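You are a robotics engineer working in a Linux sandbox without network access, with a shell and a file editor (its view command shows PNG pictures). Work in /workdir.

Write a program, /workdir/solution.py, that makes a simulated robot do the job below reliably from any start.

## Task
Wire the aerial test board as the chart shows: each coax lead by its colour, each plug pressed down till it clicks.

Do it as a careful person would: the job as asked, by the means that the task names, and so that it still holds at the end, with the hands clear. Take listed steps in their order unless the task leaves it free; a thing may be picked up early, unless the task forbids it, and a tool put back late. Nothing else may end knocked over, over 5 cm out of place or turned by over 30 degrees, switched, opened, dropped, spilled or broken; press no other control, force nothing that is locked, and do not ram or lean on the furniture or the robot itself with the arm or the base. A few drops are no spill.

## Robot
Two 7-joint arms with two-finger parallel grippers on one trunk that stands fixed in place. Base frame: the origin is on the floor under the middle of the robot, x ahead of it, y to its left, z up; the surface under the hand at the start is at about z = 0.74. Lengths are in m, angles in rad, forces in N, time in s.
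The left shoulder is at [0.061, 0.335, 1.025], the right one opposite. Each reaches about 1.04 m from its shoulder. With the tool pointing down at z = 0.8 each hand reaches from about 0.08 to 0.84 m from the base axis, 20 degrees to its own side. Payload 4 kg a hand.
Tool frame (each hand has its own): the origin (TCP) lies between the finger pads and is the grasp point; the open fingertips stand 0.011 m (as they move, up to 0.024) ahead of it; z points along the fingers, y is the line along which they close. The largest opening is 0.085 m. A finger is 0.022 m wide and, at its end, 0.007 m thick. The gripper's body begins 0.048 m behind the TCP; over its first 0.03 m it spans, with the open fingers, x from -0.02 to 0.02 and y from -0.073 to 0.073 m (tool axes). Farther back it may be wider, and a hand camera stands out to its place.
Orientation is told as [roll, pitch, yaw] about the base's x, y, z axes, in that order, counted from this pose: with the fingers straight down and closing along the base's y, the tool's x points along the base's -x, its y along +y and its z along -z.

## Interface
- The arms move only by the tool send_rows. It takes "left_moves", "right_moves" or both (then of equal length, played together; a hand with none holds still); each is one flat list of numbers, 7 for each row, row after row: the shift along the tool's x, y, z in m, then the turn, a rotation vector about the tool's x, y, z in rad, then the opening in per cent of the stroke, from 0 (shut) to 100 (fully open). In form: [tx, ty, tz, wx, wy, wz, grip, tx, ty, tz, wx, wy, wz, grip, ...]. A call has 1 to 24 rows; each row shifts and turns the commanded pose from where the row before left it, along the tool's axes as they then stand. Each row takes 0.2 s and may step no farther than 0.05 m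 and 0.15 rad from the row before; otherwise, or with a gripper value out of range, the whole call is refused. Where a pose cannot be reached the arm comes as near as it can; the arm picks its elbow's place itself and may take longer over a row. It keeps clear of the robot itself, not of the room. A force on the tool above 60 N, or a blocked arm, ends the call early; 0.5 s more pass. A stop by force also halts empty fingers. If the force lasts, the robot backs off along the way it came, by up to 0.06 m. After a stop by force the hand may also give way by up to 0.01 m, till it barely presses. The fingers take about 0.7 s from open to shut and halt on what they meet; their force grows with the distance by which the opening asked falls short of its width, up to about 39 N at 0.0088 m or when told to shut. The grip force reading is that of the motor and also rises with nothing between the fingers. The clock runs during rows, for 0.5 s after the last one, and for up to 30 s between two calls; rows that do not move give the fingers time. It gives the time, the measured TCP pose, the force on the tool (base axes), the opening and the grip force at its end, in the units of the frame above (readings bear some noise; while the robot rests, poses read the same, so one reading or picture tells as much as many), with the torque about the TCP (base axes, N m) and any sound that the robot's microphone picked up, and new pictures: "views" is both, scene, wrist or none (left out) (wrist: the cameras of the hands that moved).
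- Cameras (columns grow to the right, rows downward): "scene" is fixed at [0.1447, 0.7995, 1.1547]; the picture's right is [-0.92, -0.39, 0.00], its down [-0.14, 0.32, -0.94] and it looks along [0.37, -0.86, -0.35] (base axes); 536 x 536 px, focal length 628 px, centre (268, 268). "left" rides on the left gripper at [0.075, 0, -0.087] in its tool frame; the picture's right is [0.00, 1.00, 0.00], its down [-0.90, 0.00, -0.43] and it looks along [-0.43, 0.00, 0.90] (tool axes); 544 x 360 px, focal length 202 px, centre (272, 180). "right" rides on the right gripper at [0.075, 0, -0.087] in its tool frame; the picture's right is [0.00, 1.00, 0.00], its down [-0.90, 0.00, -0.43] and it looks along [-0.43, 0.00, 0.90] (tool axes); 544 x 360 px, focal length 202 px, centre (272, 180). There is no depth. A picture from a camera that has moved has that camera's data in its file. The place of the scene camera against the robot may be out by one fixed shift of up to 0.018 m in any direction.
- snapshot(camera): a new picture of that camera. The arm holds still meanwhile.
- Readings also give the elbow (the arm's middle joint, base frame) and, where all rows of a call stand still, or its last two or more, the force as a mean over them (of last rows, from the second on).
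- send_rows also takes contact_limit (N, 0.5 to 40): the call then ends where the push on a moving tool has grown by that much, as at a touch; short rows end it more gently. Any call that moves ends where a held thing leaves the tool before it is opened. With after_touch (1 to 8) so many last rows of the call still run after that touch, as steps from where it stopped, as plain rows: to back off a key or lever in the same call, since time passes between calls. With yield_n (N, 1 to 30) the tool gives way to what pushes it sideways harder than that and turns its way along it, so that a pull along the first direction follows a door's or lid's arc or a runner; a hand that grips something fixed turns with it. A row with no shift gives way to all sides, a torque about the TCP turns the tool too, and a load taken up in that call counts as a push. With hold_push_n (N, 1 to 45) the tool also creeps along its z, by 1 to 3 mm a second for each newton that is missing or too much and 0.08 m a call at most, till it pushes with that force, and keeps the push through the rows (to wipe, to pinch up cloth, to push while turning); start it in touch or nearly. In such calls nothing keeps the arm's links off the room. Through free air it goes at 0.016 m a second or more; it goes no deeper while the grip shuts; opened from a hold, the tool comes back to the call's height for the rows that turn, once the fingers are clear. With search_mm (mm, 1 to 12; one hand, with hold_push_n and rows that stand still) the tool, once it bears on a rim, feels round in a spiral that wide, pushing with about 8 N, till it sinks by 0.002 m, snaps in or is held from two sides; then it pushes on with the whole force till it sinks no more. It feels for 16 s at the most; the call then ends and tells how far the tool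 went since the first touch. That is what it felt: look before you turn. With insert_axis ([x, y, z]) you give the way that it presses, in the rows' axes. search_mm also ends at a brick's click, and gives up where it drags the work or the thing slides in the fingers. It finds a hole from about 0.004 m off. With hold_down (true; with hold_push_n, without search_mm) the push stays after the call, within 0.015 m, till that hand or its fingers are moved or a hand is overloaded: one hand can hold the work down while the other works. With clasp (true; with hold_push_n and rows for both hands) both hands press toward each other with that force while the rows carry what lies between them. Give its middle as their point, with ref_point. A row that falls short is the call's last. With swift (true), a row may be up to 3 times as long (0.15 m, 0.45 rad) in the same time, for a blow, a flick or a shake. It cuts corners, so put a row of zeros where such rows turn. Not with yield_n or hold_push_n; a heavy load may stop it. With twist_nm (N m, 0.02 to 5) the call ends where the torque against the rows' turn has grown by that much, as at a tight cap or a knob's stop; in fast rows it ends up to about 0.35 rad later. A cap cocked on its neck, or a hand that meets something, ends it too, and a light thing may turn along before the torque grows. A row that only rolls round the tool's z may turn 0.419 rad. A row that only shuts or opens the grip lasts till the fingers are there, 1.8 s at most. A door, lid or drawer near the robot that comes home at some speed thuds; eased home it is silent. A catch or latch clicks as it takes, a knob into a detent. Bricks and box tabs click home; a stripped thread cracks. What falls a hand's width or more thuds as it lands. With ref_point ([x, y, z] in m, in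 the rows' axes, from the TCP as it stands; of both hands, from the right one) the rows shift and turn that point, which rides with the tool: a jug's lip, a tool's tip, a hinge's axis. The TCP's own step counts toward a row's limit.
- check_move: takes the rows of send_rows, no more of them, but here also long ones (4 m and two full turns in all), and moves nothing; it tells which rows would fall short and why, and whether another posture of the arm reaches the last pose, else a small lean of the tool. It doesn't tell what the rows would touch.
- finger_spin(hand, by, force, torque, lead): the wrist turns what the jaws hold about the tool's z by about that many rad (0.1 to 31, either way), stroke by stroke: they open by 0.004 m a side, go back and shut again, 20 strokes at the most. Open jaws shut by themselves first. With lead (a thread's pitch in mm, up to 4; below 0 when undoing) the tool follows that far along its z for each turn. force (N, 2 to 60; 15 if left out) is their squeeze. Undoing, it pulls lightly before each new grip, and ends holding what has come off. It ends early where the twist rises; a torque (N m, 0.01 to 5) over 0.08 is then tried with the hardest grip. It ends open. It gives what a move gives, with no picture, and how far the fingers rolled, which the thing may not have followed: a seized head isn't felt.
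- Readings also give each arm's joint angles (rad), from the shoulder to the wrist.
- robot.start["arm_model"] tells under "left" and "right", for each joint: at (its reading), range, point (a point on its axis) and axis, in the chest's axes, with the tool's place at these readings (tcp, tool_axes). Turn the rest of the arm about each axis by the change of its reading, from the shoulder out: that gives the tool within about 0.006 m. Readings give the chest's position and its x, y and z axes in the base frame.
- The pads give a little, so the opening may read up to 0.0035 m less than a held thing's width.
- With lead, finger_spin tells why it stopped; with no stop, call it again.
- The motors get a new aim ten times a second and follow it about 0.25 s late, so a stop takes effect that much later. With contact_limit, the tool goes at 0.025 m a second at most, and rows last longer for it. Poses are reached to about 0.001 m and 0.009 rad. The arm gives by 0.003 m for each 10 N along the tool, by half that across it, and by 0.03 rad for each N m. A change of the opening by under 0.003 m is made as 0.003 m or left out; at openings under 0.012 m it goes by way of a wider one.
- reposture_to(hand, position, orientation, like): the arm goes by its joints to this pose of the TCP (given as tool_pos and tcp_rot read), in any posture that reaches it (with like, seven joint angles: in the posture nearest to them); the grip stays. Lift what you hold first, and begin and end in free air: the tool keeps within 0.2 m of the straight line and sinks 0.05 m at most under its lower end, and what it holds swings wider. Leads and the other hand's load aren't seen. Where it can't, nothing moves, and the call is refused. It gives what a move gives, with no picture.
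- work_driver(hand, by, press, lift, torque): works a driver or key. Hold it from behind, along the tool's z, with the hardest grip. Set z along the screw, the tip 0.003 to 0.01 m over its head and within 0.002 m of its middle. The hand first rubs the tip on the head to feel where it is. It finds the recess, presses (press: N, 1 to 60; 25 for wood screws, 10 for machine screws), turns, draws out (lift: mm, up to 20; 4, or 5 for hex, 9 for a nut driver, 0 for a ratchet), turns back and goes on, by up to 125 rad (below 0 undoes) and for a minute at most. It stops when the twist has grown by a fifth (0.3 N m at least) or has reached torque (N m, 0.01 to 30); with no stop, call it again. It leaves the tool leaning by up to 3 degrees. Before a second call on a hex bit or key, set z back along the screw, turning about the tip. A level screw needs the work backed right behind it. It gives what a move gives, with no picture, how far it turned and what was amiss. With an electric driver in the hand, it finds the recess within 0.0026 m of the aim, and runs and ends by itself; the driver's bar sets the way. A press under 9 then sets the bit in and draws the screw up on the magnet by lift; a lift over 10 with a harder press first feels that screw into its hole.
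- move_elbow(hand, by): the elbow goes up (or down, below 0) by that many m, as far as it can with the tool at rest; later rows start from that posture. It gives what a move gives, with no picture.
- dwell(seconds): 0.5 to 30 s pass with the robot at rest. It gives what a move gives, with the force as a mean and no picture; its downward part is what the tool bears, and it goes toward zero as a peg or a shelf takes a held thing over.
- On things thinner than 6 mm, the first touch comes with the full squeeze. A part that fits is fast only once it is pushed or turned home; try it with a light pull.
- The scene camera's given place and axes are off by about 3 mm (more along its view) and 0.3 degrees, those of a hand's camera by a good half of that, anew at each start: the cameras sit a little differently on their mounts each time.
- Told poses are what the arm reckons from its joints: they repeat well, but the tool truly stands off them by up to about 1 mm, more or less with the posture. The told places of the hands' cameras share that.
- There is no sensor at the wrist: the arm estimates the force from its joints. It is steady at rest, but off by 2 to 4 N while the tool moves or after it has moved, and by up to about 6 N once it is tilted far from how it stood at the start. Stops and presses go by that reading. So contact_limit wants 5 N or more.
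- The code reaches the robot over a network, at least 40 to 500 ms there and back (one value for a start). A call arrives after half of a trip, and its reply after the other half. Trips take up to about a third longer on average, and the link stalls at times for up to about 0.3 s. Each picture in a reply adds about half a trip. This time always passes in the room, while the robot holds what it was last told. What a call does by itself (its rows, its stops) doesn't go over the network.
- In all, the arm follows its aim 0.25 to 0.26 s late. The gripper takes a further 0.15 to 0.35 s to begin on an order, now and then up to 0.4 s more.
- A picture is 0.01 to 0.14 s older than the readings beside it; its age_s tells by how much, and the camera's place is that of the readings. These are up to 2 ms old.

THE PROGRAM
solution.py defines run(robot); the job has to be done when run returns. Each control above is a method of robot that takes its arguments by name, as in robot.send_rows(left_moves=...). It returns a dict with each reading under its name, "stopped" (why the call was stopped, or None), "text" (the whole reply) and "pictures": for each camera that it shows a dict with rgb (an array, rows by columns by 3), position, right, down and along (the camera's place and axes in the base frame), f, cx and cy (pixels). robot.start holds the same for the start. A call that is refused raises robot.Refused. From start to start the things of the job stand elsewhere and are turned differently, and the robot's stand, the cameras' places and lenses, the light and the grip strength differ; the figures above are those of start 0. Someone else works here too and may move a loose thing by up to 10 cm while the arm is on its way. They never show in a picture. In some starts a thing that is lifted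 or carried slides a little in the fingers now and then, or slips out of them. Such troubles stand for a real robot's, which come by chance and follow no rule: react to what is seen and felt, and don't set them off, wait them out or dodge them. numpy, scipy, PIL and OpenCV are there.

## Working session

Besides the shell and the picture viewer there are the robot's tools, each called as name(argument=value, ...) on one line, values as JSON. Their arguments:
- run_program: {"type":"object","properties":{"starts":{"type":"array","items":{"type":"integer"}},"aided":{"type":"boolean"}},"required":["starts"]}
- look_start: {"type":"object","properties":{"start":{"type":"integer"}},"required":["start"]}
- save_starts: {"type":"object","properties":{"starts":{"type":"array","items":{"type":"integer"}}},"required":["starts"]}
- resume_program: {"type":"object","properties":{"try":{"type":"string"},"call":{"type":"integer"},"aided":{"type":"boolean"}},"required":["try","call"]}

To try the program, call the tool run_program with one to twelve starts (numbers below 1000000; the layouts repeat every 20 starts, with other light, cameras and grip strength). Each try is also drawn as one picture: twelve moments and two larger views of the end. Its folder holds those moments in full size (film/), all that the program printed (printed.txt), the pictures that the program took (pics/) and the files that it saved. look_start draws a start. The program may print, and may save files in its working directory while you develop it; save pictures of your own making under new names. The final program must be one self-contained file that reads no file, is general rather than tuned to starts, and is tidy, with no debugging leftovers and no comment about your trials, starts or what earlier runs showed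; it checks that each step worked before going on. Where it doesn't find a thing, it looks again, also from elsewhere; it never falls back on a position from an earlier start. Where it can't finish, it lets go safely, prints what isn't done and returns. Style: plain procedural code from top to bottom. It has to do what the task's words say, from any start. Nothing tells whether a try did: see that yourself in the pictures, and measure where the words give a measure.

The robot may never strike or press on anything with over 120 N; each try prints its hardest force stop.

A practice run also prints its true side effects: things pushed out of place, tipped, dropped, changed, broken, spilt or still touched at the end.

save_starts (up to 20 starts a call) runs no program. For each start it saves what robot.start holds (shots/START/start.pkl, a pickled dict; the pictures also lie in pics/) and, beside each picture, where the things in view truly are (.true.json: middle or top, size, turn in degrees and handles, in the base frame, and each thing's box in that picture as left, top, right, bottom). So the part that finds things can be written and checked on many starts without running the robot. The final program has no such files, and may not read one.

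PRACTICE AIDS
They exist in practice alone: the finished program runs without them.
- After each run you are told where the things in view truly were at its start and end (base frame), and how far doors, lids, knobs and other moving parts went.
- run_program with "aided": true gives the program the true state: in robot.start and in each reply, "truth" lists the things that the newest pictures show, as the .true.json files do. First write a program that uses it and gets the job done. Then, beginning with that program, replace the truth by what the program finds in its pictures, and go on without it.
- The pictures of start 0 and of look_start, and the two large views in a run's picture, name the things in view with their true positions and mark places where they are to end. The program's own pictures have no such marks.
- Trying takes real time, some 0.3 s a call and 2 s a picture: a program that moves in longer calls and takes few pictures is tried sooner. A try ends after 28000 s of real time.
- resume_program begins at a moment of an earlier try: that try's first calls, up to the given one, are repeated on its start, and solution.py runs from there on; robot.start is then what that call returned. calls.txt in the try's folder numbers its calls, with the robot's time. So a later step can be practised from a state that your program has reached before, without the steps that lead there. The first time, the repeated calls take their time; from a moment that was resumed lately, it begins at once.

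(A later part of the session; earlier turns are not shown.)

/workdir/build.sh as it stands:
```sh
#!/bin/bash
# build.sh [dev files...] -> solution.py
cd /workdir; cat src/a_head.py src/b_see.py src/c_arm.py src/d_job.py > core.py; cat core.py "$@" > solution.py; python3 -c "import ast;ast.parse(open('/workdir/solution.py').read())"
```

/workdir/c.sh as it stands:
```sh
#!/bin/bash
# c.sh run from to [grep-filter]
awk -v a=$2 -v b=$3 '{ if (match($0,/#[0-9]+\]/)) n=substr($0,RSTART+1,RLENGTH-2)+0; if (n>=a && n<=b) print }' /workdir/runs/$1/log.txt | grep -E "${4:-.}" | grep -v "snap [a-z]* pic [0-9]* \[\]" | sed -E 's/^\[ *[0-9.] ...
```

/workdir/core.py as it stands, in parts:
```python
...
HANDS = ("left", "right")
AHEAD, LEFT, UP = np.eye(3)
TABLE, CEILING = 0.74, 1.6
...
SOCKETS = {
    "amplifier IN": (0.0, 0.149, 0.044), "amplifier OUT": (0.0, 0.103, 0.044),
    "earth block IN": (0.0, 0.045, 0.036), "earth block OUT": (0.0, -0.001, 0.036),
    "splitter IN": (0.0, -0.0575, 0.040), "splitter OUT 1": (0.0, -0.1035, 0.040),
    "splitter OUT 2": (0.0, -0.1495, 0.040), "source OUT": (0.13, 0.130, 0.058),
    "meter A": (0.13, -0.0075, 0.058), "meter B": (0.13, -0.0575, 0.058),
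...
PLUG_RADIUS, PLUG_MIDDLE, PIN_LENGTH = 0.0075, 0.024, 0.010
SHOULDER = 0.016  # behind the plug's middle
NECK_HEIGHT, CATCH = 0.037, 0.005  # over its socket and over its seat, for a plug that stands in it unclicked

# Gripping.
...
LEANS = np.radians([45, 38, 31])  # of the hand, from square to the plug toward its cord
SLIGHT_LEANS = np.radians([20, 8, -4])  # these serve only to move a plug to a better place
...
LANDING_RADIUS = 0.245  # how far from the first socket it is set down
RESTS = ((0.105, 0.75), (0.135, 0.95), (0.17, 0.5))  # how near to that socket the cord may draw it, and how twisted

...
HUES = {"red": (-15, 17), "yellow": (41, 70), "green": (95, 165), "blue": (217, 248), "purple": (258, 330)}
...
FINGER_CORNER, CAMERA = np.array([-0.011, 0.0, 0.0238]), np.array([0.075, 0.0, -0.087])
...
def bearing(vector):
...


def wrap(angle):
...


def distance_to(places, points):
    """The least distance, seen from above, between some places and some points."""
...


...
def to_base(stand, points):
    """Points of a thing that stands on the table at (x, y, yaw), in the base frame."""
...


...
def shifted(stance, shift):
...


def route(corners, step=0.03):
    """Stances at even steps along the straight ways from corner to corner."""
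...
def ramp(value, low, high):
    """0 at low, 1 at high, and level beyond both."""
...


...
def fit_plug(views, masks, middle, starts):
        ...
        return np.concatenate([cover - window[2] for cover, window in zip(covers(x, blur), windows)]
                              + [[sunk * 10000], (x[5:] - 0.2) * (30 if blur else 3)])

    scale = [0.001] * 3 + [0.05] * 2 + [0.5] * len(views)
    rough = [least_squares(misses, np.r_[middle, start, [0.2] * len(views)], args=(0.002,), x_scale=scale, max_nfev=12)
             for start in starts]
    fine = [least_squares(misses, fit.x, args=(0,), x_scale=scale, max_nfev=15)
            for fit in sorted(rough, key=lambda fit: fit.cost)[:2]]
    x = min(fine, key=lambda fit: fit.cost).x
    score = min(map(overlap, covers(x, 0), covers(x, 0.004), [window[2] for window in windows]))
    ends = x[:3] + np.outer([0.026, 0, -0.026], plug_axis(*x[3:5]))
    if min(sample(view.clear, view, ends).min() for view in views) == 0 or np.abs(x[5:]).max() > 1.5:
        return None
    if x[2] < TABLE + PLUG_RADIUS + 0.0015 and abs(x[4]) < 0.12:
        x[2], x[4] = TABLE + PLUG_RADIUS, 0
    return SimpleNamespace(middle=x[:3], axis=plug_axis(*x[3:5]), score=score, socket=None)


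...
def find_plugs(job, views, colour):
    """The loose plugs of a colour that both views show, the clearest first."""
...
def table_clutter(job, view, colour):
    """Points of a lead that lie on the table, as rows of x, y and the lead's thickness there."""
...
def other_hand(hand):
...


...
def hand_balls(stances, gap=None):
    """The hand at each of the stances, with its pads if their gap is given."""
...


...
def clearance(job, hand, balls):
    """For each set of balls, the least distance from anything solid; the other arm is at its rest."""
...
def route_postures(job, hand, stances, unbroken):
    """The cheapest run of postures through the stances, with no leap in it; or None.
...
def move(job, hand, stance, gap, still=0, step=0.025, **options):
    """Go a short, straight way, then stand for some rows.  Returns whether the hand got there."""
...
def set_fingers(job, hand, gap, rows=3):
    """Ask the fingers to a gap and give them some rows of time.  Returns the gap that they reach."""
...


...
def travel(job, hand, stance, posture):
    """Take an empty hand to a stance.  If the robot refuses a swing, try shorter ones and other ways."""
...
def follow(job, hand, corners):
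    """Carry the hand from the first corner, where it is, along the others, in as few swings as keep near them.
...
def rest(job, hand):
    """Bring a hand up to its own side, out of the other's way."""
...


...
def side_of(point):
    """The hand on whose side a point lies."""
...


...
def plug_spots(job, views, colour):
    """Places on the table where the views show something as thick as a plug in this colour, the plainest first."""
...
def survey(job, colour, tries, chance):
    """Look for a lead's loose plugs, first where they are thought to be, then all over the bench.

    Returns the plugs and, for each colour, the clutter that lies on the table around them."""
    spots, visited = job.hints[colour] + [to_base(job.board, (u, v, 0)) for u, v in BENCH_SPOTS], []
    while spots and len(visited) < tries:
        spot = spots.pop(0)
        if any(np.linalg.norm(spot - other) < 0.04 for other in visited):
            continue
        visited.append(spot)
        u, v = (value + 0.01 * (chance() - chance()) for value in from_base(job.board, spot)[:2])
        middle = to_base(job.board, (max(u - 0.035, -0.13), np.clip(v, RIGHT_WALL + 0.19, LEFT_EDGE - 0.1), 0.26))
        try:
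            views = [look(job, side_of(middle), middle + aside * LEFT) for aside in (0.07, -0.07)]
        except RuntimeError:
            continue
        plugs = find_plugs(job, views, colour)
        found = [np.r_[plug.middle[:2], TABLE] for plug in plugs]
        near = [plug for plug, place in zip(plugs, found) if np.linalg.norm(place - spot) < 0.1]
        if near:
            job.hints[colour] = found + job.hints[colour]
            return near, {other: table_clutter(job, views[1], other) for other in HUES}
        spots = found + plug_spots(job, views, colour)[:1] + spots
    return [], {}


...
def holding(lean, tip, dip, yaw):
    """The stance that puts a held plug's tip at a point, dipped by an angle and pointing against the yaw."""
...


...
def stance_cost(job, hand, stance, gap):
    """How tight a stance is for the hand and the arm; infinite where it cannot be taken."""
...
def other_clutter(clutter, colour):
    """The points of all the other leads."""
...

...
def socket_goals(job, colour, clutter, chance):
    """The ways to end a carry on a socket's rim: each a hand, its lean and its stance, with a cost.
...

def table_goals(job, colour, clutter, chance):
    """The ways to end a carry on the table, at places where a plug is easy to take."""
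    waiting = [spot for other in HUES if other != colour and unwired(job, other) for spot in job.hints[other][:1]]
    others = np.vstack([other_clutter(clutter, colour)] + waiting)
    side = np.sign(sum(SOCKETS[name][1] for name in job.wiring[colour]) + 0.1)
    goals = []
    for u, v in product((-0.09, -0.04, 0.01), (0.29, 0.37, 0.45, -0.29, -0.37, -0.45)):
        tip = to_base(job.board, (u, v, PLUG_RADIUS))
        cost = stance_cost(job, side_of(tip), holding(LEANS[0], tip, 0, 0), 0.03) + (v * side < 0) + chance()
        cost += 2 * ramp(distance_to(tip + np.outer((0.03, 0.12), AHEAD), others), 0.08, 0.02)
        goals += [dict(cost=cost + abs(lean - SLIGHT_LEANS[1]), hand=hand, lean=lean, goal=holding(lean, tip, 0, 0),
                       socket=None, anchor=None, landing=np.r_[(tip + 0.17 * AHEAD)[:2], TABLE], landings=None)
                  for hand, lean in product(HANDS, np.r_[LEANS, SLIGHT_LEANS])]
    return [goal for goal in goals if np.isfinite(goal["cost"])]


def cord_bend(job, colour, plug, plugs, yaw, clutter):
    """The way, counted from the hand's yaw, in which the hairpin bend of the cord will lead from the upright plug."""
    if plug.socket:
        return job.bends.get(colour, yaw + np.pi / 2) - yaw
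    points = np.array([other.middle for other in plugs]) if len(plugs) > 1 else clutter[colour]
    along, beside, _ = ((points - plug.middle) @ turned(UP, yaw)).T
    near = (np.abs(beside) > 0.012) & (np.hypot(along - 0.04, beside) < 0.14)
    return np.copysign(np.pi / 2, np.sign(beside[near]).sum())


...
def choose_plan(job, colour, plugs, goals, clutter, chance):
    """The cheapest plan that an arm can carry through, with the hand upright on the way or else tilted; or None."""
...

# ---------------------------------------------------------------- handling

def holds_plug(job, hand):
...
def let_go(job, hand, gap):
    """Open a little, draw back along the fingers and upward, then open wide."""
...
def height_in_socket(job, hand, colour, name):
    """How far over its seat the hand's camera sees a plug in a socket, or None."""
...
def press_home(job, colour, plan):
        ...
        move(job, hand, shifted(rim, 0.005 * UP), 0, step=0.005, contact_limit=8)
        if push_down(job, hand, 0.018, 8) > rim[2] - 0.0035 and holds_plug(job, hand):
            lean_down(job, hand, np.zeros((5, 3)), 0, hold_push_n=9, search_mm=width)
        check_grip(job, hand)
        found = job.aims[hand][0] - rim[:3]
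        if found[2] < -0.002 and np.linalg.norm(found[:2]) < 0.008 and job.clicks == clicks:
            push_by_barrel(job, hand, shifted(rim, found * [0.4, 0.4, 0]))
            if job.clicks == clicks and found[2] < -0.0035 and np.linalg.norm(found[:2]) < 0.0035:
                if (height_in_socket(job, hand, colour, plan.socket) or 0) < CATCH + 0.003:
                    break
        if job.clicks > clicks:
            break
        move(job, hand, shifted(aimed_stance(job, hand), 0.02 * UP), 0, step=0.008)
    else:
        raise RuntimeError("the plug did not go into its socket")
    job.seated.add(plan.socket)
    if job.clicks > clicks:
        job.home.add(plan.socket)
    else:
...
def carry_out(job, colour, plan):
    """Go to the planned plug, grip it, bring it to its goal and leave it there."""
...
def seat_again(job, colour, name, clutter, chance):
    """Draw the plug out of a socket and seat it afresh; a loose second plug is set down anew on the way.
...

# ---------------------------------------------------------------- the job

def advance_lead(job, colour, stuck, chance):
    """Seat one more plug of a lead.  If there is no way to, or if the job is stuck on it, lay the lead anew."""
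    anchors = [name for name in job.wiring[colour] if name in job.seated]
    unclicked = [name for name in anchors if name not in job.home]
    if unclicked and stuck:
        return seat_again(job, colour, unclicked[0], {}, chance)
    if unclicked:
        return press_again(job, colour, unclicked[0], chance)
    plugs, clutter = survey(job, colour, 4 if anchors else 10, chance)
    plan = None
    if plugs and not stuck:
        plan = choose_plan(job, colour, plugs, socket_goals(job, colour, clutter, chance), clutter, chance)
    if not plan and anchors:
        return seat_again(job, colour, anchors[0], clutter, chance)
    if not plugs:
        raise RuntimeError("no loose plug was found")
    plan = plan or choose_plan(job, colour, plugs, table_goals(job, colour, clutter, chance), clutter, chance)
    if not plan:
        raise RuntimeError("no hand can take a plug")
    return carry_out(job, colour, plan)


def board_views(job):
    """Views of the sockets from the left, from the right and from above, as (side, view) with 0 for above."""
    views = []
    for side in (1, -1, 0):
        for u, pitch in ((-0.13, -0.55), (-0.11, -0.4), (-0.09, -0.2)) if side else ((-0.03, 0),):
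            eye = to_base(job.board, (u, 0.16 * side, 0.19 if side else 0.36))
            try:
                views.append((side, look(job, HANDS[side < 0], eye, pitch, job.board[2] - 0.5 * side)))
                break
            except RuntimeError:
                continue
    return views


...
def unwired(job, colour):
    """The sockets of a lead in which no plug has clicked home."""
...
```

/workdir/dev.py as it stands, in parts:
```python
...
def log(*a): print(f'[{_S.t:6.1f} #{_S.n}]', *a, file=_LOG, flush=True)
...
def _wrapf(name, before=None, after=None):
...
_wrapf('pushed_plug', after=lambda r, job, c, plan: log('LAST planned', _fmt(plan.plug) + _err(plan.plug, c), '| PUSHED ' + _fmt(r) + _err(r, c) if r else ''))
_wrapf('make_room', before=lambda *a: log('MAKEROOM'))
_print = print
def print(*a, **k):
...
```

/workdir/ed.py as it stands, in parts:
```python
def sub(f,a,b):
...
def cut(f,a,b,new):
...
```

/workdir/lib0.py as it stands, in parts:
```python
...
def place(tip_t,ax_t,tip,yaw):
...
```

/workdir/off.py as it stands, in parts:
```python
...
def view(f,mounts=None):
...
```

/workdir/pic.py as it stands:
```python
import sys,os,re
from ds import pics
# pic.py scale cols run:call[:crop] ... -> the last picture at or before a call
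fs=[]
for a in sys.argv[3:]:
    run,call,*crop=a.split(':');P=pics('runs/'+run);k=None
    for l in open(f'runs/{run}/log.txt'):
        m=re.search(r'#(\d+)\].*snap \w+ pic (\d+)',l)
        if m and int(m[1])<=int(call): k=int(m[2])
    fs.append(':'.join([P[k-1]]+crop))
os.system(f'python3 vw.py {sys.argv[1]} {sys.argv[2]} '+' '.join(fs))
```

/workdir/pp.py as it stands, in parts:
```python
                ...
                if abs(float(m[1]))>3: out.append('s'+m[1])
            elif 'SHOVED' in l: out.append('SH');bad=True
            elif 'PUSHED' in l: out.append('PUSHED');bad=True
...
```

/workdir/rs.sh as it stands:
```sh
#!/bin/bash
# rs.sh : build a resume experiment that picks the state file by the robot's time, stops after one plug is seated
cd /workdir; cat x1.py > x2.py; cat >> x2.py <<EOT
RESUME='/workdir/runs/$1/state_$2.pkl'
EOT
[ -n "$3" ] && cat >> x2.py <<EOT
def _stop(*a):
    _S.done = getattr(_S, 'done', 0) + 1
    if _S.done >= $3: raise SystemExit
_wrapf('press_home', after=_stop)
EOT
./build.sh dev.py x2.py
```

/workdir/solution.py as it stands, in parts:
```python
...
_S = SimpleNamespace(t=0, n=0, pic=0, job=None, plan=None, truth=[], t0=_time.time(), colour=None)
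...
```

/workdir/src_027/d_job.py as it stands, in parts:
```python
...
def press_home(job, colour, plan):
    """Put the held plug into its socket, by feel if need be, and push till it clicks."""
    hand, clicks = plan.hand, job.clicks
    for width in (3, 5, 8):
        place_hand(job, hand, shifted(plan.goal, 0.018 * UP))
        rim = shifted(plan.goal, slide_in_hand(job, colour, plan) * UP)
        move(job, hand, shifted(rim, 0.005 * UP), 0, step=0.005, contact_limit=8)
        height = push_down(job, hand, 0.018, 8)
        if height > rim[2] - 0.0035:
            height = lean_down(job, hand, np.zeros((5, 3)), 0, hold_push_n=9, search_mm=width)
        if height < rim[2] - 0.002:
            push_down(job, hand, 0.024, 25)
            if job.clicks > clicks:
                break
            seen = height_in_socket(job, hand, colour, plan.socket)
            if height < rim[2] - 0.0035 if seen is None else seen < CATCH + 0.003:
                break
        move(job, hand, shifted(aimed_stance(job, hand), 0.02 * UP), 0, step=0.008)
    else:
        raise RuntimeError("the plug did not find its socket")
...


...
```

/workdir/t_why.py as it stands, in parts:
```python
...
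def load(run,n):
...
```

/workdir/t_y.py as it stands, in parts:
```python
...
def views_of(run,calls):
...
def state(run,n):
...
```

```bash
cd /workdir && cp -r src src_053 && cat ed.py && cat > e1.py <<'E'
from ed import *
sub(D,'''                if (height_in_socket(job, hand, colour, plan.socket) or 0) < CATCH + 0.003:
                    break
''','''                seen = height_in_socket(job, hand, colour, plan.socket)
                if seen is not None and seen < CATCH + 0.003:
                    break
''')
sub(D,'''    Returns the plugs and, for each colour, the clutter that lies on the table around them."""''',
'''    Yields, place by place, the plugs and, for each colour, the clutter that lies on the table around them."""''')
sub(D,'''            return near, {other: table_clutter(job, views[1], other) for other in HUES}
        spots = found + plug_spots(job, views, colour)[:1] + spots
    return [], {}
''','''            yield near, {other: table_clutter(job, views[1], other) for other in HUES}
        spots = found + plug_spots(job, views, colour)[:1] + spots
''')
sub(D,'(0.29, 0.37, 0.45, -0.29, -0.37, -0.45)','(0.29, 0.37, 0.45, -0.29, -0.37)')
sub(D,'''    plugs, clutter = survey(job, colour, 4 if anchors else 10, chance)
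    plan = None
    if plugs and not stuck:
        plan = choose_plan(job, colour, plugs, socket_goals(job, colour, clutter, chance), clutter, chance)
    if not plan and anchors:
        return seat_again(job, colour, anchors[0], clutter, chance)
    if not plugs:
        raise RuntimeError("no loose plug was found")
    plan = plan or choose_plan(job, colour, plugs, table_goals(job, colour, clutter, chance), clutter, chance)
    if not plan:
        raise RuntimeError("no hand can take a plug")
    return carry_out(job, colour, plan)
''','''    clutter = {}
    for plugs, clutter in survey(job, colour, 4 if anchors else 10, chance):
        for goals in [socket_goals] * (not stuck) + [table_goals] * (not anchors):
            plan = choose_plan(job, colour, plugs, goals(job, colour, clutter, chance), clutter, chance)
            if plan:
                return carry_out(job, colour, plan)
        if anchors:
            break
    if not anchors:
        raise RuntimeError("no loose plug was found that a hand can take")
    return seat_again(job, colour, anchors[0], clutter, chance)
''')
sub(B,'''    x = min(fine, key=lambda fit: fit.cost).x
''','''    x = min(fine, key=lambda fit: (np.abs(fit.x[5:]).max() > MOST_SWELL, fit.cost)).x
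''')
sub(B,'np.abs(x[5:]).max() > 1.5:','np.abs(x[5:]).max() > MOST_SWELL:')
sub(A,'''SHOULDER = 0.016  # behind the plug's middle
''','''SHOULDER = 0.016  # behind the plug's middle
MOST_SWELL = 1.5  # the pixels by which a camera's blur may fatten a plug
''')
E
python e1.py && ./build.sh && cat > t_v.py <<'E'
from t_y import *
job=state('053_start1071',352)
for calls in ((345,347),(350,352),(354,356),(360,362),(404,406),(454,456),(463,465)):
    V=[view(f,job.mounts) for h,f in views_of('053_start1071',calls)]
    print(calls,[fmt(p) for p in find_plugs(job,V,'purple')])
E
python t_v.py
```

```text
def sub(f,a,b):
    s=open(f).read(); assert s.count(a)==1,(f,a,s.count(a)); open(f,'w').write(s.replace(a,b))
def cut(f,a,b,new):
    s=open(f).read(); i,j=s.index(a),(s.index(b) if b else len(s)); assert i<j; open(f,'w').write(s[:i]+new+s[j:])
A,B,C,D=('src/'+x for x in('a_head.py','b_see.py','c_arm.py','d_job.py'))
(345, 347) ['[ 0.371 -0.243  0.755] yaw 150 dip -12 score 0.66']
(350, 352) ['[ 0.349 -0.236  0.753] yaw 162 dip 12 score 0.77', '[ 0.36  -0.238  0.759] yaw 152 dip -5 score 0.68']
(354, 356) []
(360, 362) []
(404, 406) ['[ 0.349 -0.236  0.754] yaw 168 dip 23 score 0.81']
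(454, 456) ['[ 0.349 -0.236  0.754] yaw 169 dip 23 score 0.81']
(463, 465) ['[ 0.35  -0.236  0.755] yaw 170 dip 26 score 0.80']
```

```bash
cd /workdir && cat x1.py; echo ---; cat x9.py; ./rs.sh 053_start1071 343 2; tail -8 solution.py
```

```text
WATCH = 1
_S.bad = 0
MAXBAD = 16
def _count(*a):
    _S.bad += 1
    if _S.bad > MAXBAD: log('GIVE UP'); raise SystemExit
_wrapf('seat_again', before=_count)
_p2 = print
def print(*a, **k):
    _p2(*a, **k)
    if not k: _count()
---

RESUME='/workdir/runs/045_start140/state_52.pkl'
def _stop(*a): raise SystemExit
_wrapf('press_home', after=_stop)
def print(*a, **k):
    _p2(*a, **k)
    if not k: _count()
RESUME='/workdir/runs/053_start1071/state_343.pkl'
def _stop(*a):
    _S.done = getattr(_S, 'done', 0) + 1
    if _S.done >= 2: raise SystemExit
_wrapf('press_home', after=_stop)
```

resume_program(try="053_start1071", call=343, aided=true)

```text
start 1071: the program ran to its end; ended at 1086 s after 222 calls; force stops 0; side effects: none; picture: runs/054_start1071/film.png
truly, at the start (base frame, m): yellow coax lead middle [0.414, 0.275, 0.749]; yellow coax plug middle [0.323, 0.317, 0.747], turned -102.0 degrees; yellow coax plug middle [0.313, 0.274, 0.747], turned -102.0 degrees; green coax lead middle [0.558, 0.351, 0.743]; green coax plug middle [0.456, 0.353, 0.747], turned -79.0 degrees; green coax plug middle [0.465, 0.31, 0.747], turned -79.0 degrees; red coax lead middle [0.459, 0.419, 0.743]; red coax plug middle [0.357, 0.426, 0.747], turned -81.0 degrees; red coax plug middle [0.364, 0.382, 0.747], turned -81.0 degrees; blue coax lead middle [0.419, -0.232, 0.744]; blue coax plug middle [0.327, -0.21, 0.747], turned -90.0 degrees; blue coax plug middle [0.327, -0.254, 0.747], turned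 -90.0 degrees; purple coax lead middle [0.586, -0.252, 0.743]; purple coax plug middle [0.507, -0.188, 0.747], turned -117.0 degrees; purple coax plug middle [0.488, -0.227, 0.747], turned -117.0 degrees; wiring chart middle [0.757, 0.171, 0.873], turned -85.0 degrees
truly, at the end (base frame, m): yellow coax lead middle [0.478, 0.16, 0.889]; yellow coax plug middle [0.42, 0.11, 0.79], turned -56.0 degrees; yellow coax plug middle [0.55, 0.195, 0.812], turned -63.0 degrees; green coax lead middle [0.558, 0.35, 0.743]; green coax plug middle [0.456, 0.353, 0.748], turned -80.0 degrees; green coax plug middle [0.465, 0.31, 0.748], turned -79.0 degrees; red coax lead middle [0.459, 0.419, 0.743]; red coax plug middle [0.357, 0.426, 0.748], turned -81.0 degrees; red coax plug middle [0.364, 0.382, 0.748], turned -81.0 degrees; blue coax lead middle [0.498, 0.027, 0.848]; blue coax plug middle [0.55, 0.057, 0.812], turned 64.0 degrees; blue coax plug middle [0.42, -0.039, 0.794], turned -91.0 degrees; purple coax lead middle [0.422, -0.243, 0.75]; purple coax plug middle [0.348, -0.24, 0.753], turned 110.0 degrees; purple coax plug middle [0.349, -0.22, 0.747], turned -138.0 degrees; wiring chart middle [0.757, 0.171, 0.873], turned -85.0 degrees
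purple lead: the plug no longer lies where it was seen
purple lead: no loose plug was found that a hand can take
purple lead: the plug no longer lies where it was seen
purple lead: the plug no longer lies where it was seen
purple lead: something was in the fingers' way
purple lead: the plug no longer lies where it was seen
purple lead: the plug no longer lies where it was seen
purple lead: the plug no longer lies where it was seen
purple lead: the plug no longer lies where it was seen
```

```bash
cd /workdir && W=200 ./c.sh 054_start1071 343 520 "SEAT|FOUND p|PLAN|SIGHT|PRINT|AGAIN|ROOM" | head -60
```

```text
#343 === SEAT purple real 288
#347 FOUND purple [ 0.3704 -0.243 0.7546] yaw 149 dip -12 score 0.66 ERR [22.4 -6. 0.6] dyaw 135 truedip 25
#347 PLAN right splitter OUT 2 tilt 0 cost 16.1 lean 38 gyaw -31 yaw 135 gap 0.023 land [ 0.2762 -0.283 ] plug [ 0.3704 -0.243 0.7546] sense 0 bend 90 top [ 0.4202 -0.0847]
#352 PRINT purple lead: the plug no longer lies where it was seen
#352 === SEAT purple real 300
#402 PRINT purple lead: no loose plug was found that a hand can take
#402 === SEAT purple real 337
#406 FOUND purple [ 0.3736 -0.2449 0.7516] yaw 152 dip -4 score 0.62 ERR [25.6 -7.9 -2.4] dyaw 138 truedip 25
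#406 PLAN right None tilt 0 cost 7.4 lean 8 gyaw -28 yaw -0 gap 0.023 land [ 0.6004 -0.2252] plug [ 0.3736 -0.2449 0.7516] sense 0 bend 90 top 
#411 PRINT purple lead: the plug no longer lies where it was seen
#411 === SEAT purple real 344
#415 FOUND purple [ 0.3495 -0.2356 0.7536] yaw 168 dip 23 score 0.81 ERR [ 1.5 1.4 -0.4] dyaw 154 truedip 25
#415 FOUND purple [ 0.3501 -0.2216 0.7475] yaw 121 dip -0 score 0.78 ERR [ 0.1 -2.6 0.5] dyaw -11 truedip 0
#415 PLAN right splitter OUT 2 tilt 0 cost 16.5 lean 38 gyaw -59 yaw -225 gap 0.023 land [ 0.2762 -0.283 ] plug [ 0.3501 -0.2216 0.7475] sense 0 bend 90 top [ 0.4202 -0.0847]
#423 PRINT purple lead: the plug no longer lies where it was seen
#423 === SEAT purple real 356
#427 FOUND purple [ 0.3494 -0.2356 0.7533] yaw 168 dip 22 score 0.82 ERR [ 1.4 1.4 -0.7] dyaw 154 truedip 25
#427 FOUND purple [ 0.3501 -0.2216 0.7499] yaw 121 dip 11 score 0.78 ERR [ 0.1 -2.6 2.9] dyaw -11 truedip 0
#427 PLAN right splitter OUT 2 tilt 0 cost 18.0 lean 38 gyaw -12 yaw 135 gap 0.023 land [ 0.2977 -0.2969] plug [ 0.3494 -0.2356 0.7533] sense 0 bend 90 top [ 0.4202 -0.0847]
#434 SIGHT [ 0.348 -0.2356 0.7527] yaw 161 dip 13 score 0.80 ERR [0 1.4 -1.3] dyaw 147 truedip 25
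#437 MAKEROOM
#447 PRINT purple lead: something was in the fingers' way
#447 === SEAT purple real 377
#451 FOUND purple [ 0.3753 -0.2491 0.7509] yaw 154 dip -4 score 0.62 ERR [27.3 -9.1 -2.1] dyaw 134 truedip 24
#451 PLAN right None tilt 0 cost 8.1 lean -4 gyaw -26 yaw -0 gap 0.023 land [ 0.6004 -0.2252] plug [ 0.3753 -0.2491 0.7509] sense 0 bend 90 top 
#456 PRINT purple lead: the plug no longer lies where it was seen
#456 === SEAT purple real 384
#460 FOUND purple [ 0.3746 -0.2487 0.7511] yaw 154 dip -4 score 0.64 ERR [26.6 -8.7 -1.9] dyaw 134 truedip 24
#460 PLAN right splitter OUT 2 tilt 0 cost 19.9 lean 38 gyaw -26 yaw 135 gap 0.023 land [ 0.2977 -0.2969] plug [ 0.3746 -0.2487 0.7511] sense 0 bend 90 top [ 0.4202 -0.0847]
#465 PRINT purple lead: the plug no longer lies where it was seen
#465 === SEAT purple real 395
#480 FOUND purple [ 0.3496 -0.223 0.7475] yaw 124 dip -0 score 0.78 ERR [ 0.6 -3. 0.5] dyaw -8 truedip 0
#480 PLAN right splitter OUT 2 tilt 0 cost 19.9 lean 45 gyaw -56 yaw -90 gap 0.023 land [ 0.6324 -0.2072] plug [ 0.3496 -0.223 0.7475] sense 0 bend 90 top [ 0.4202 -0.0847]
#485 PRINT purple lead: the plug no longer lies where it was seen
#485 === SEAT purple real 418
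#489 FOUND purple [ 0.3835 -0.2525 0.7516] yaw -25 dip 8 score 0.64 ERR [ 35.5 -12.5 -1.4] dyaw -45 truedip 24
#489 PLAN right None tilt 0 cost 9.6 lean 8 gyaw 155 yaw 0 gap 0.023 land [ 0.6004 -0.2252] plug [ 0.3835 -0.2525 0.7516] sense 0 bend -90 top 
#496 PRINT purple lead: the plug no longer lies where it was seen
#496 === SEAT yellow real 427
#502 PLAN left source OUT tilt 0 cost 2.9 lean 38 gyaw -12 yaw 30 gap 0.032 land [0.4989 0.4346] plug [0.3145 0.2739 0.7475] sense 0 bend 90 top [0.5499 0.1949]
#507 SIGHT [0.314 0.2742 0.7475] yaw 167 dip -0 score 0.88 ERR [1. 0.2 0.5] dyaw -1 truedip 0
```

```bash
cd /workdir && python pp.py -b 03 04 053 2>/dev/null | awk '/^##/{r=$2;next} / None c/ && !/AGAIN/ && r!="053_start1071" {print r, $0}' | cut -c1-170 | tail -40
```

```text
036_start67 #258 yel NONE L None c1.1 8/-8>-0 SH
036_start67 #475 yel NONE L None c3.0 8/99>0 SH
037_start65 #138 blu [r0.27 b-13 t-20 d-0] R None c6.5 31/58>0 ROOM !something was in the fingers' wa
037_start75 #361 blu [r0.31 b+19 t-109 d-0] R None c3.2 8/-31>-0 ROOM !something was in the fingers' wa
037_start87 #168 yel NONE L None c1.1 8/-8>-0
037_start87 #553 gre [r0.26 b+13 t+112 d12] L None c7.3 8/25>-0 !plug no longer lies where it was
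037_start87 #604 gre [r0.26 b+7 t+106 d14] L None c7.8 8/-2>-0 ROOM !something was in the fingers' wa
037_start93 #120 blu [r0.31 b+40 t-47 d-0] R None c6.3 8/25>-0 ROOM !something was in the fingers' wa
038_start93 #123 blu [r0.29 b+40 t-29 d-0] R None c6.2 8/43>-0 ROOM !something was in the fingers' wa
042_start127 #153 yel NONE L None c1.1 8/-8>-0
042_start137 #802 gre NONE L None c8.0 8/118>0 ROOM !something was in the fingers' wa
045_start140 #204 pur NONE L None c5.4 31/66>0
045_start140 #228 pur NONE R None c11.3 8/19>-0 ROOM !something was in the fingers' wa
045_start140 #572 pur NONE R None c1.0 8/49>-0
045_start147 #155 yel NONE L None c1.2 8/-8>-0
045_start154 #612 gre [r0.05 b-33 t+56 d-0] L None c8.3 20/13>-0 ROOM !something was in the fingers' wa
053_start152 #332 gre NONE L None c8.9 8/-1>-0 ROOM !something was in the fingers' wa
053_start152 #361 gre [r0.06 b+38 t+116 d-0] L None c8.4 20/8>-0 ROOM !something was in the fingers' wa
```

```bash
cd /workdir && cat > e2.py <<'E'
from ed import *
sub(A,'''RESTS = (''','''LAYING = ((0.07, 0.28), (0.08, 0.17), (0.19, 0.06), (0.19, 0.022))  # by its cord: the hand ahead of and over the plugs
RESTS = (''')
sub(A,'''STEEP = ''','''CORD_GAP = 0.025  # the fingers' opening round a cord
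STEEP = ''')
sub(D,'''        if near:
            job.hints[colour] = found + job.hints[colour]
            yield near, {other: table_clutter(job, views[1], other) for other in HUES}
''','''        if near:
            job.hints[colour] = found + job.hints[colour]
        yield near, {other: table_clutter(job, views[1], other) for other in HUES}
''')
cut(D,'def table_goals','def cord_bend','''def table_places(job, colour, clutter, chance):
    """Places on the table where a plug is easy to take if its cord runs ahead: each a cost and the plug's tip."""
    waiting = [spot for other in HUES if other != colour and unwired(job, other) for spot in job.hints[other][:1]]
    others = np.vstack([other_clutter(clutter, colour)] + waiting)
    side = np.sign(sum(SOCKETS[name][1] for name in job.wiring[colour]) + 0.1)
    for u, v in product((-0.09, -0.04, 0.01), (0.29, 0.37, 0.45, -0.29, -0.37)):
        tip = to_base(job.board, (u, v, PLUG_RADIUS))
        cost = stance_cost(job, side_of(tip), holding(LEANS[0], tip, 0, 0), 0.03) + (v * side < 0) + chance()
        if np.isfinite(cost):
            yield cost + 2 * ramp(distance_to(tip + np.outer((0.03, 0.12), AHEAD), others), 0.08, 0.02), tip


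def table_goals(job, colour, clutter, chance):
    """The ways to end a carry on the table."""
    return [dict(cost=cost + abs(lean - SLIGHT_LEANS[1]), hand=hand, lean=lean, goal=holding(lean, tip, 0, 0),
                 socket=None, anchor=None, landing=np.r_[(tip + 0.17 * AHEAD)[:2], TABLE], landings=None)
            for cost, tip in table_places(job, colour, clutter, chance)
            for hand, lean in product(HANDS, np.r_[LEANS, SLIGHT_LEANS])]


''')
sub(D,'''# ---------------------------------------------------------------- handling
''','''def cord_grips(job, colour, clutter, chance):
    """The ways to grip a loose cord, best where it lies free and far from its plugs.

    Each is a cost, a hand, its stance and the bearing of the plugs from there."""
    lead, others = clutter[colour], other_clutter(clutter, colour)
    for point in lead[lead[:, 2] < 0.008][::15]:
        near = lead[cdist([point[:2]], lead[:, :2])[0] < 0.018, :2]
        if len(near) > 20:
            _, spreads, ways = np.linalg.svd(near - near.mean(0), full_matrices=False)
            to_plugs = (np.average(lead, 0, lead[:, 2] ** 2) - point)[:2]
            cost = (5 * spreads[1] / spreads[0] + 3 * ramp(distance_to(point, others), 0.04, 0.015)
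                    - 30 * np.linalg.norm(to_plugs) + chance())
            for hand, way in product(HANDS, (ways[0], -ways[0])):
                grip = np.r_[point[:2], TABLE + FINGER_CORNER[2] + 0.0007, 0, bearing(way)]
                yield cost + stance_cost(job, hand, grip, CORD_GAP), hand, grip, bearing(to_plugs)


def cord_plan(job, colour, clutter, chance):
    """A hand, its first posture and the corners of its way, to lay out a lead by its cord."""
    grips = [grip for grip in cord_grips(job, colour, clutter, chance) if np.isfinite(grip[0])]
    places = sorted(table_places(job, colour, clutter, chance), key=lambda place: place[0])
    for (_, tip), (_, hand, grip, to_plugs) in product(places[:4], sorted(grips, key=lambda grip: grip[0])[:30]):
        corners = [grip, shifted(grip, LAYING[0][1] * UP)]
        corners += [np.r_[tip + (ahead, 0, over), 0, grip[4] + wrap(np.pi - to_plugs)] for ahead, over in LAYING]
        postures = route_postures(job, hand, route([shifted(grip, 0.15 * UP)] + corners, 0.04), False)
        if postures is not None and clearance(job, hand, hand_balls(route(corners))).min() > 0.01:
            return hand, postures[0], corners
    raise RuntimeError("no hand can take the lead")


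# ---------------------------------------------------------------- handling
''')
sub(D,'''# ---------------------------------------------------------------- the job
''','''def lay_out(job, colour, clutter, chance):
    """Lift a loose lead by its cord, so that it hangs free of any tangle, and lay it down at a clear place."""
    hand, posture, corners = cord_plan(job, colour, clutter, chance)
    rest(job, other_hand(hand))
    travel(job, hand, shifted(corners[0], 0.15 * UP), posture)
    try:
        move(job, hand, shifted(corners[0], 0.04 * UP), CORD_GAP, still=2)
        move(job, hand, corners[0], CORD_GAP, contact_limit=8)
        if not 0.001 < set_fingers(job, hand, 0, 6) < 0.01:
            raise RuntimeError("the cord was not gripped")
        follow(job, hand, corners)
        job.hints[colour] = [np.r_[(corners[-1][:3] - 0.16 * AHEAD)[:2], TABLE]]
    finally:
        let_go(job, hand, CORD_GAP)


# ---------------------------------------------------------------- the job
''')
cut(D,'''    clutter = {}
    for plugs, clutter in survey''','def board_views','''    clutters = []
    for plugs, clutter in survey(job, colour, 4 if anchors else 10, chance):
        clutters.append(clutter)
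        for goals in (socket_goals, table_goals)[:2 - len(anchors)] if plugs and not stuck else ():
            plan = choose_plan(job, colour, plugs, goals(job, colour, clutter, chance), clutter, chance)
            if plan:
                return carry_out(job, colour, plan)
        if plugs and (anchors or stuck):
            break
    clutter = max(clutters, key=lambda clutter: len(clutter[colour]), default={})
    if anchors:
        return seat_again(job, colour, anchors[0], clutter, chance)
    if len(clutter.get(colour, ())) == 0:
        raise RuntimeError("the lead was not found")
    return lay_out(job, colour, clutter, chance)


''')
sub('dev.py','''_wrapf('make_room',''','''_wrapf('cord_plan', after=lambda r, *a: log('CORDPLAN', r[0], r[2][0], r[2][-1]))
_wrapf('make_room',''')
sub('pp.py','''            elif 'SHOVED' in l''','''            elif 'CORDPLAN' in l: out.append('CORD');bad=True
            elif 'SHOVED' in l''')
E
python e2.py && ./build.sh && cat > t_v.py <<'E'
from t_y import *
import time
job=state('053_start1071',352)
for calls in ((345,347),(354,356)):
    V=[view(f,job.mounts) for h,f in views_of('053_start1071',calls)]
    cl={c:table_clutter(job,V[1],c) for c in HUES}
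    job.reply=pickle.load(open('runs/053_start1071/state_352.pkl','rb'))[0]['reply']
    t=time.time();r=cord_plan(job,'purple',cl,lambda:0);print(len(cl['purple']),r[0],np.array(r[2]),time.time()-t)
E
python t_v.py
```

```text
2395 right [[ 0.48  -0.232  0.765  0.    -1.539]
 [ 0.48  -0.232  1.045  0.    -1.539]
 [ 0.5   -0.225  1.027  0.    -1.512]
 [ 0.51  -0.225  0.917  0.    -1.512]
 [ 0.62  -0.225  0.807  0.    -1.512]
 [ 0.62  -0.225  0.769  0.    -1.512]] 0.613149881362915
1708 right [[ 0.48  -0.23   0.765  0.    -1.544]
 [ 0.48  -0.23   1.045  0.    -1.544]
 [ 0.4   -0.225  1.027  0.    -1.527]
 [ 0.41  -0.225  0.917  0.    -1.527]
 [ 0.52  -0.225  0.807  0.    -1.527]
 [ 0.52  -0.225  0.769  0.    -1.527]] 0.46892404556274414
```

```bash
cd /workdir && ./rs.sh 053_start1071 343 2
```

```text
(no output)
```

resume_program(try="053_start1071", call=343, aided=true)

```text
start 1071: the program ran to its end; ended at 978 s after 142 calls; force stops 0; side effects: none; picture: runs/055_start1071/film.png
truly, at the start (base frame, m): yellow coax lead middle [0.414, 0.275, 0.749]; yellow coax plug middle [0.323, 0.317, 0.747], turned -102.0 degrees; yellow coax plug middle [0.313, 0.274, 0.747], turned -102.0 degrees; green coax lead middle [0.558, 0.351, 0.743]; green coax plug middle [0.456, 0.353, 0.747], turned -79.0 degrees; green coax plug middle [0.465, 0.31, 0.747], turned -79.0 degrees; red coax lead middle [0.459, 0.419, 0.743]; red coax plug middle [0.357, 0.426, 0.747], turned -81.0 degrees; red coax plug middle [0.364, 0.382, 0.747], turned -81.0 degrees; blue coax lead middle [0.419, -0.232, 0.744]; blue coax plug middle [0.327, -0.21, 0.747], turned -90.0 degrees; blue coax plug middle [0.327, -0.254, 0.747], turned -90.0 degrees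; purple coax lead middle [0.586, -0.252, 0.743]; purple coax plug middle [0.507, -0.188, 0.747], turned -117.0 degrees; purple coax plug middle [0.488, -0.227, 0.747], turned -117.0 degrees; wiring chart middle [0.757, 0.171, 0.873], turned -85.0 degrees
truly, at the end (base frame, m): yellow coax lead middle [0.414, 0.275, 0.749]; yellow coax plug middle [0.323, 0.317, 0.747], turned -102.0 degrees; yellow coax plug middle [0.313, 0.274, 0.747], turned -102.0 degrees; green coax lead middle [0.558, 0.351, 0.743]; green coax plug middle [0.456, 0.353, 0.747], turned -79.0 degrees; green coax plug middle [0.465, 0.31, 0.747], turned -79.0 degrees; red coax lead middle [0.459, 0.419, 0.743]; red coax plug middle [0.357, 0.426, 0.747], turned -81.0 degrees; red coax plug middle [0.364, 0.382, 0.747], turned -81.0 degrees; blue coax lead middle [0.498, 0.027, 0.848]; blue coax plug middle [0.549, 0.057, 0.812], turned 64.0 degrees; blue coax plug middle [0.42, -0.039, 0.794], turned -91.0 degrees; purple coax lead middle [0.499, -0.033, 0.843]; purple coax plug middle [0.421, -0.085, 0.794], turned -37.0 degrees; purple coax plug middle [0.55, 0.007, 0.812], turned 113.0 degrees; wiring chart middle [0.757, 0.171, 0.873], turned -85.0 degrees
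purple lead: the plug no longer lies where it was seen
purple lead: something was in the fingers' way
```

```bash
cd /workdir && python pp.py 055 | cut -c1-200; n=$(grep -m1 CORDPLAN runs/055*/log.txt | sed -E 's/.*#([0-9]+)\].*/\1/'); W=170 ./c.sh 055_start1071 $n $((n+24))
```

```text
## 055_start1071
#343 pur R splOUT2 c11.5 38/-31>135 land-126 nat-9 !plug no longer lies where it was
#352 pur [r0.17 b+11 t-66 d22] R splOUT2 c16.9 45/-12>135 land-126 nat-9 ROOM !something was in the fingers' wa
#374 pur - - [r0.17 b+15 t-83 d-1] CORD
#400 pur [r0.12 b+92 t-137 d12] R splOUT2 c17.3 38/-83>-225 land-126 nat-9 F OK-7
#437 pur [r0.12 b-8 t+46 d-0] R metB c2.7 31/100>120+ PUSHED s-6.0 F s-4.0 F OK-4
#389 FOUND purple [ 0.3611 -0.2413 0.7562] yaw 151 dip -1 score 0.71 ERR [12.1 -1.3 3.2] dyaw 128 truedip 22
#389 CORDPLAN right [ 0.4804 -0.234 0.7645 0. 1.4676] [ 0.6204 -0.2252 0.7695 0. 1.4989]
#390 repo r [0.4804, -0.2338, 0.9141] [ 0. 0. 84.] F [-0.3, -0.2, -1.1] gap 0.0853 
#391 r [0.4805, -0.2342, 0.8043] [ 0. 0. 84.] F [-0.4, -2.9, -0.6] gap 0.0249 
#392 r [0.48, -0.2337, 0.7643] [ 0. 0. 84.] F [-0.3, -2.0, 1.1] gap 0.0249 
#393 r [0.48, -0.2336, 0.7645] [ 0. 0. 84.] F [-0.2, -1.8, 1.3] gap 0.0035 
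#394 repo r [0.4802, -0.234, 0.989] [ 0. 0 84.] F [1.5, -0.8, -1.7] gap 0.0035 
#395 repo r [0.5657, -0.2252, 0.8617] [ 0. 0. 86.] F [0.3, -1.4, -1.5] gap 0.0035 
#396 repo r [0.6212, -0.2252, 0.7691] [ 0. 0. 86.] F [-0.5, -2.6, -2.1] gap 0.0035 
#397 r [0.6209, -0.2251, 0.7699] [ 0. 0. 86.] F [0.9, -2.6, -2.8] gap 0.0255 
#398 r [0.6203, -0.2253, 0.8149] [ 0. 0. 86.] F [0.9, -2.9, -2.0] gap 0.0255 
#399 r [0.6204, -0.2253, 0.9148] [ 0. 0. 86.] F [-2.1, -0.1, -1.0] gap 0.0255 
#400 r [0.6204, -0.2253, 0.9146] [ 0. 0. 86.] F [-2.2, 0.1, -0.7] gap 0.0847 
#400 === SEAT purple real 68
#401 repo r [0.5475, -0.1936, 0.9018] [ 2. 4. 43.] F [0.0, -1.0, -0.5] gap 0.0847 
#402 repo r [0.5004, -0.1536, 0.9128] [0 0 0.] F [0.9, -0.3, -1.9] gap 0.0847 
#404 repo r [0.5007, -0.2943, 0.9136] [0 0 0.] F [-0.7, -1.9, -1.9] gap 0.0847 
#405 FOUND purple [ 0.5218 -0.1537 0.7502] yaw 97 dip 12 score 0.90 ERR [-0.2 0.3 -1.8] dyaw 80 truedip 18
#405 FOUND purple [ 0.5634 -0.1598 0.7475] yaw 70 dip -0 score 0.87 ERR [-0.6 0.2 -0.5] dyaw -2 truedip 0
#405 PLAN right splitter OUT 2 tilt 0 cost 17.3 lean 38 gyaw -83 yaw -225 gap 0.023 land [ 0.2762 -0.283 ] plug [ 0.5218 -0.1537 0.7502] sense 0 bend 90 top [ 0.4202 -0.0
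#406 repo r [0.7389, -0.2625, 0.909] [ 26. -35. -26.] F [-0.6, -2.1, -1.4] gap 0.0847 
#407 repo r [0.7335, -0.3341, 0.8799] [ 33. -19. -73.] F [-0.1, -1.2, -2.8] gap 0.0847 
#408 repo r [0.5214, -0.1524, 0.9308] [ 0 26. -83.] F [1.8, -1.9, -2.4] gap 0.0847 
#409 r [0.5614, -0.1468, 0.8511] [ 0 26. -83.] F [2.3, -1.5, -3.1] gap 0.0847 
#411 r [0.482, -0.1574, 0.8517] [ 0. 26. -83.] F [0.1, -2.1, -1.7] gap 0.0847 
#412 SIGHT [ 0.5214 -0.1531 0.7515] yaw 95 dip 17 score 0.92 ERR [-0.6 0.9 -0.5] dyaw 78 truedip 18
#413 r [0.5214, -0.1474, 0.8428] [ 0 21. -85.] F [-0.6, -1.5, -1.5] gap 0.0229 
```

```bash
cd /workdir && python pic.py 1.3 2 055_start1071:389 055_start1071:403 055_start1071:405 055_start1071:410
```

```text
(no output)
```

View /workdir/v/v.png

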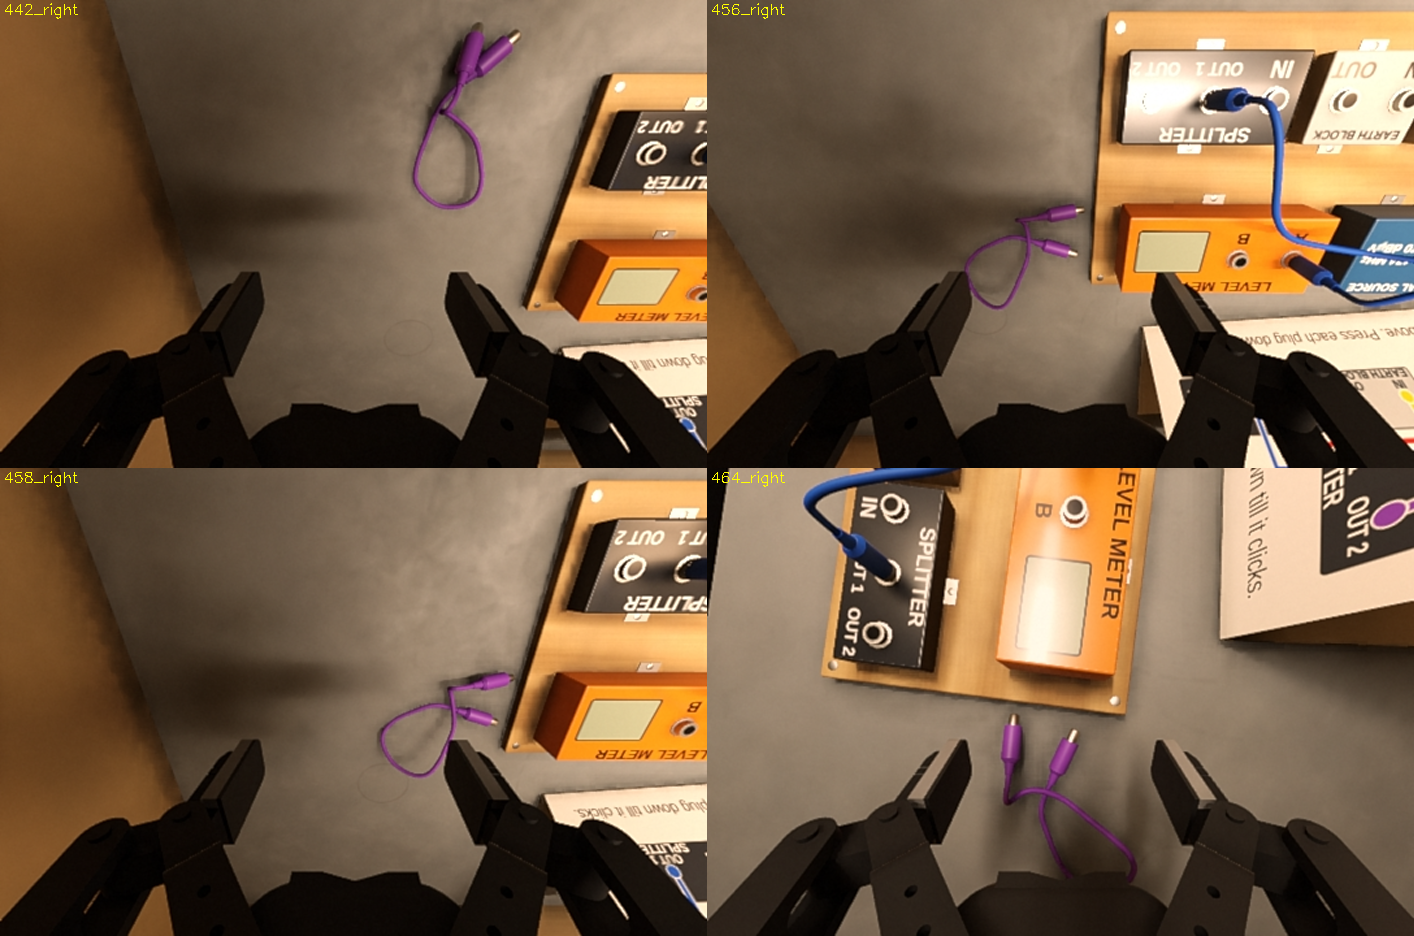

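```bash
cd /workdir && cat > e3.py <<'E'
from ed import *
sub(A,'''LAYING = ((0.07, 0.28), (0.08, 0.17), (0.19, 0.06), (0.19, 0.022))  # by its cord: the hand ahead of and over the plugs
''','''LAYING = ((0, 0.28), (0.01, 0.18), (0.11, 0.06), (0.18, 0.022))  # by a cord: the hand ahead of and over the plugs' place
''')
sub(D,'''        follow(job, hand, corners)
        job.hints[colour] = [np.r_[(corners[-1][:3] - 0.16 * AHEAD)[:2], TABLE]]
''','''        for leg in zip(corners, corners[1:]):
            follow(job, hand, leg)
        job.hints[colour] = [np.r_[(corners[-1][:3] - 0.15 * AHEAD)[:2], TABLE]]
''')
E
python e3.py && ./rs.sh 053_start1071 343 2; cat >> solution.py <<'E'
_adv = advance_lead
def advance_lead(job, colour, stuck, chance):
    _S.k = getattr(_S, 'k', 0) + 1
    return _adv(job, colour, stuck or _S.k <= 3, (lambda: 2 * np.random.rand()) if _S.k <= 3 else chance)
E
```

```text
(no output)
```

resume_program(try="053_start1071", call=343, aided=true)

```text
start 1071: the program ran to its end; ended at 952 s after 131 calls; force stops 0; side effects: none; picture: runs/056_start1071/film.png
truly, at the start (base frame, m): yellow coax lead middle [0.414, 0.275, 0.749]; yellow coax plug middle [0.323, 0.317, 0.747], turned -102.0 degrees; yellow coax plug middle [0.313, 0.274, 0.747], turned -102.0 degrees; green coax lead middle [0.558, 0.351, 0.743]; green coax plug middle [0.456, 0.353, 0.747], turned -79.0 degrees; green coax plug middle [0.465, 0.31, 0.747], turned -79.0 degrees; red coax lead middle [0.459, 0.419, 0.743]; red coax plug middle [0.357, 0.426, 0.747], turned -81.0 degrees; red coax plug middle [0.364, 0.382, 0.747], turned -81.0 degrees; blue coax lead middle [0.419, -0.232, 0.744]; blue coax plug middle [0.327, -0.21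, 0.747], turned -90.0 degrees; blue coax plug middle [0.327, -0.254, 0.747], turned -90.0 degrees; purple coax lead middle [0.586, -0.252, 0.743]; purple coax plug middle [0.507, -0.188, 0.747], turned -117.0 degrees; purple coax plug middle [0.488, -0.227, 0.747], turned -117.0 degrees; wiring chart middle [0.757, 0.171, 0.873], turned -85.0 degrees
truly, at the end (base frame, m): yellow coax lead middle [0.414, 0.275, 0.749]; yellow coax plug middle [0.323, 0.317, 0.747], turned -102.0 degrees; yellow coax plug middle [0.313, 0.274, 0.747], turned -102.0 degrees; green coax lead middle [0.558, 0.351, 0.743]; green coax plug middle [0.456, 0.353, 0.747], turned -79.0 degrees; green coax plug middle [0.465, 0.31, 0.747], turned -79.0 degrees; red coax lead middle [0.459, 0.419, 0.743]; red coax plug middle [0.357, 0.426, 0.747], turned -81.0 degrees; red coax plug middle [0.364, 0.382, 0.747], turned -81.0 degrees; blue coax lead middle [0.484, 0.035, 0.843]; blue coax plug middle [0.55, 0.057, 0.812], turned 64.0 degrees; blue coax plug middle [0.42, -0.039, 0.794], turned -91.0 degrees; purple coax lead middle [0.474, -0.013, 0.823]; purple coax plug middle [0.42, -0.085, 0.794], turned 155.0 degrees; purple coax plug middle [0.55, 0.009, 0.813], turned 78.0 degrees; wiring chart middle [0.757, 0.171, 0.873], turned -85.0 degrees
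```

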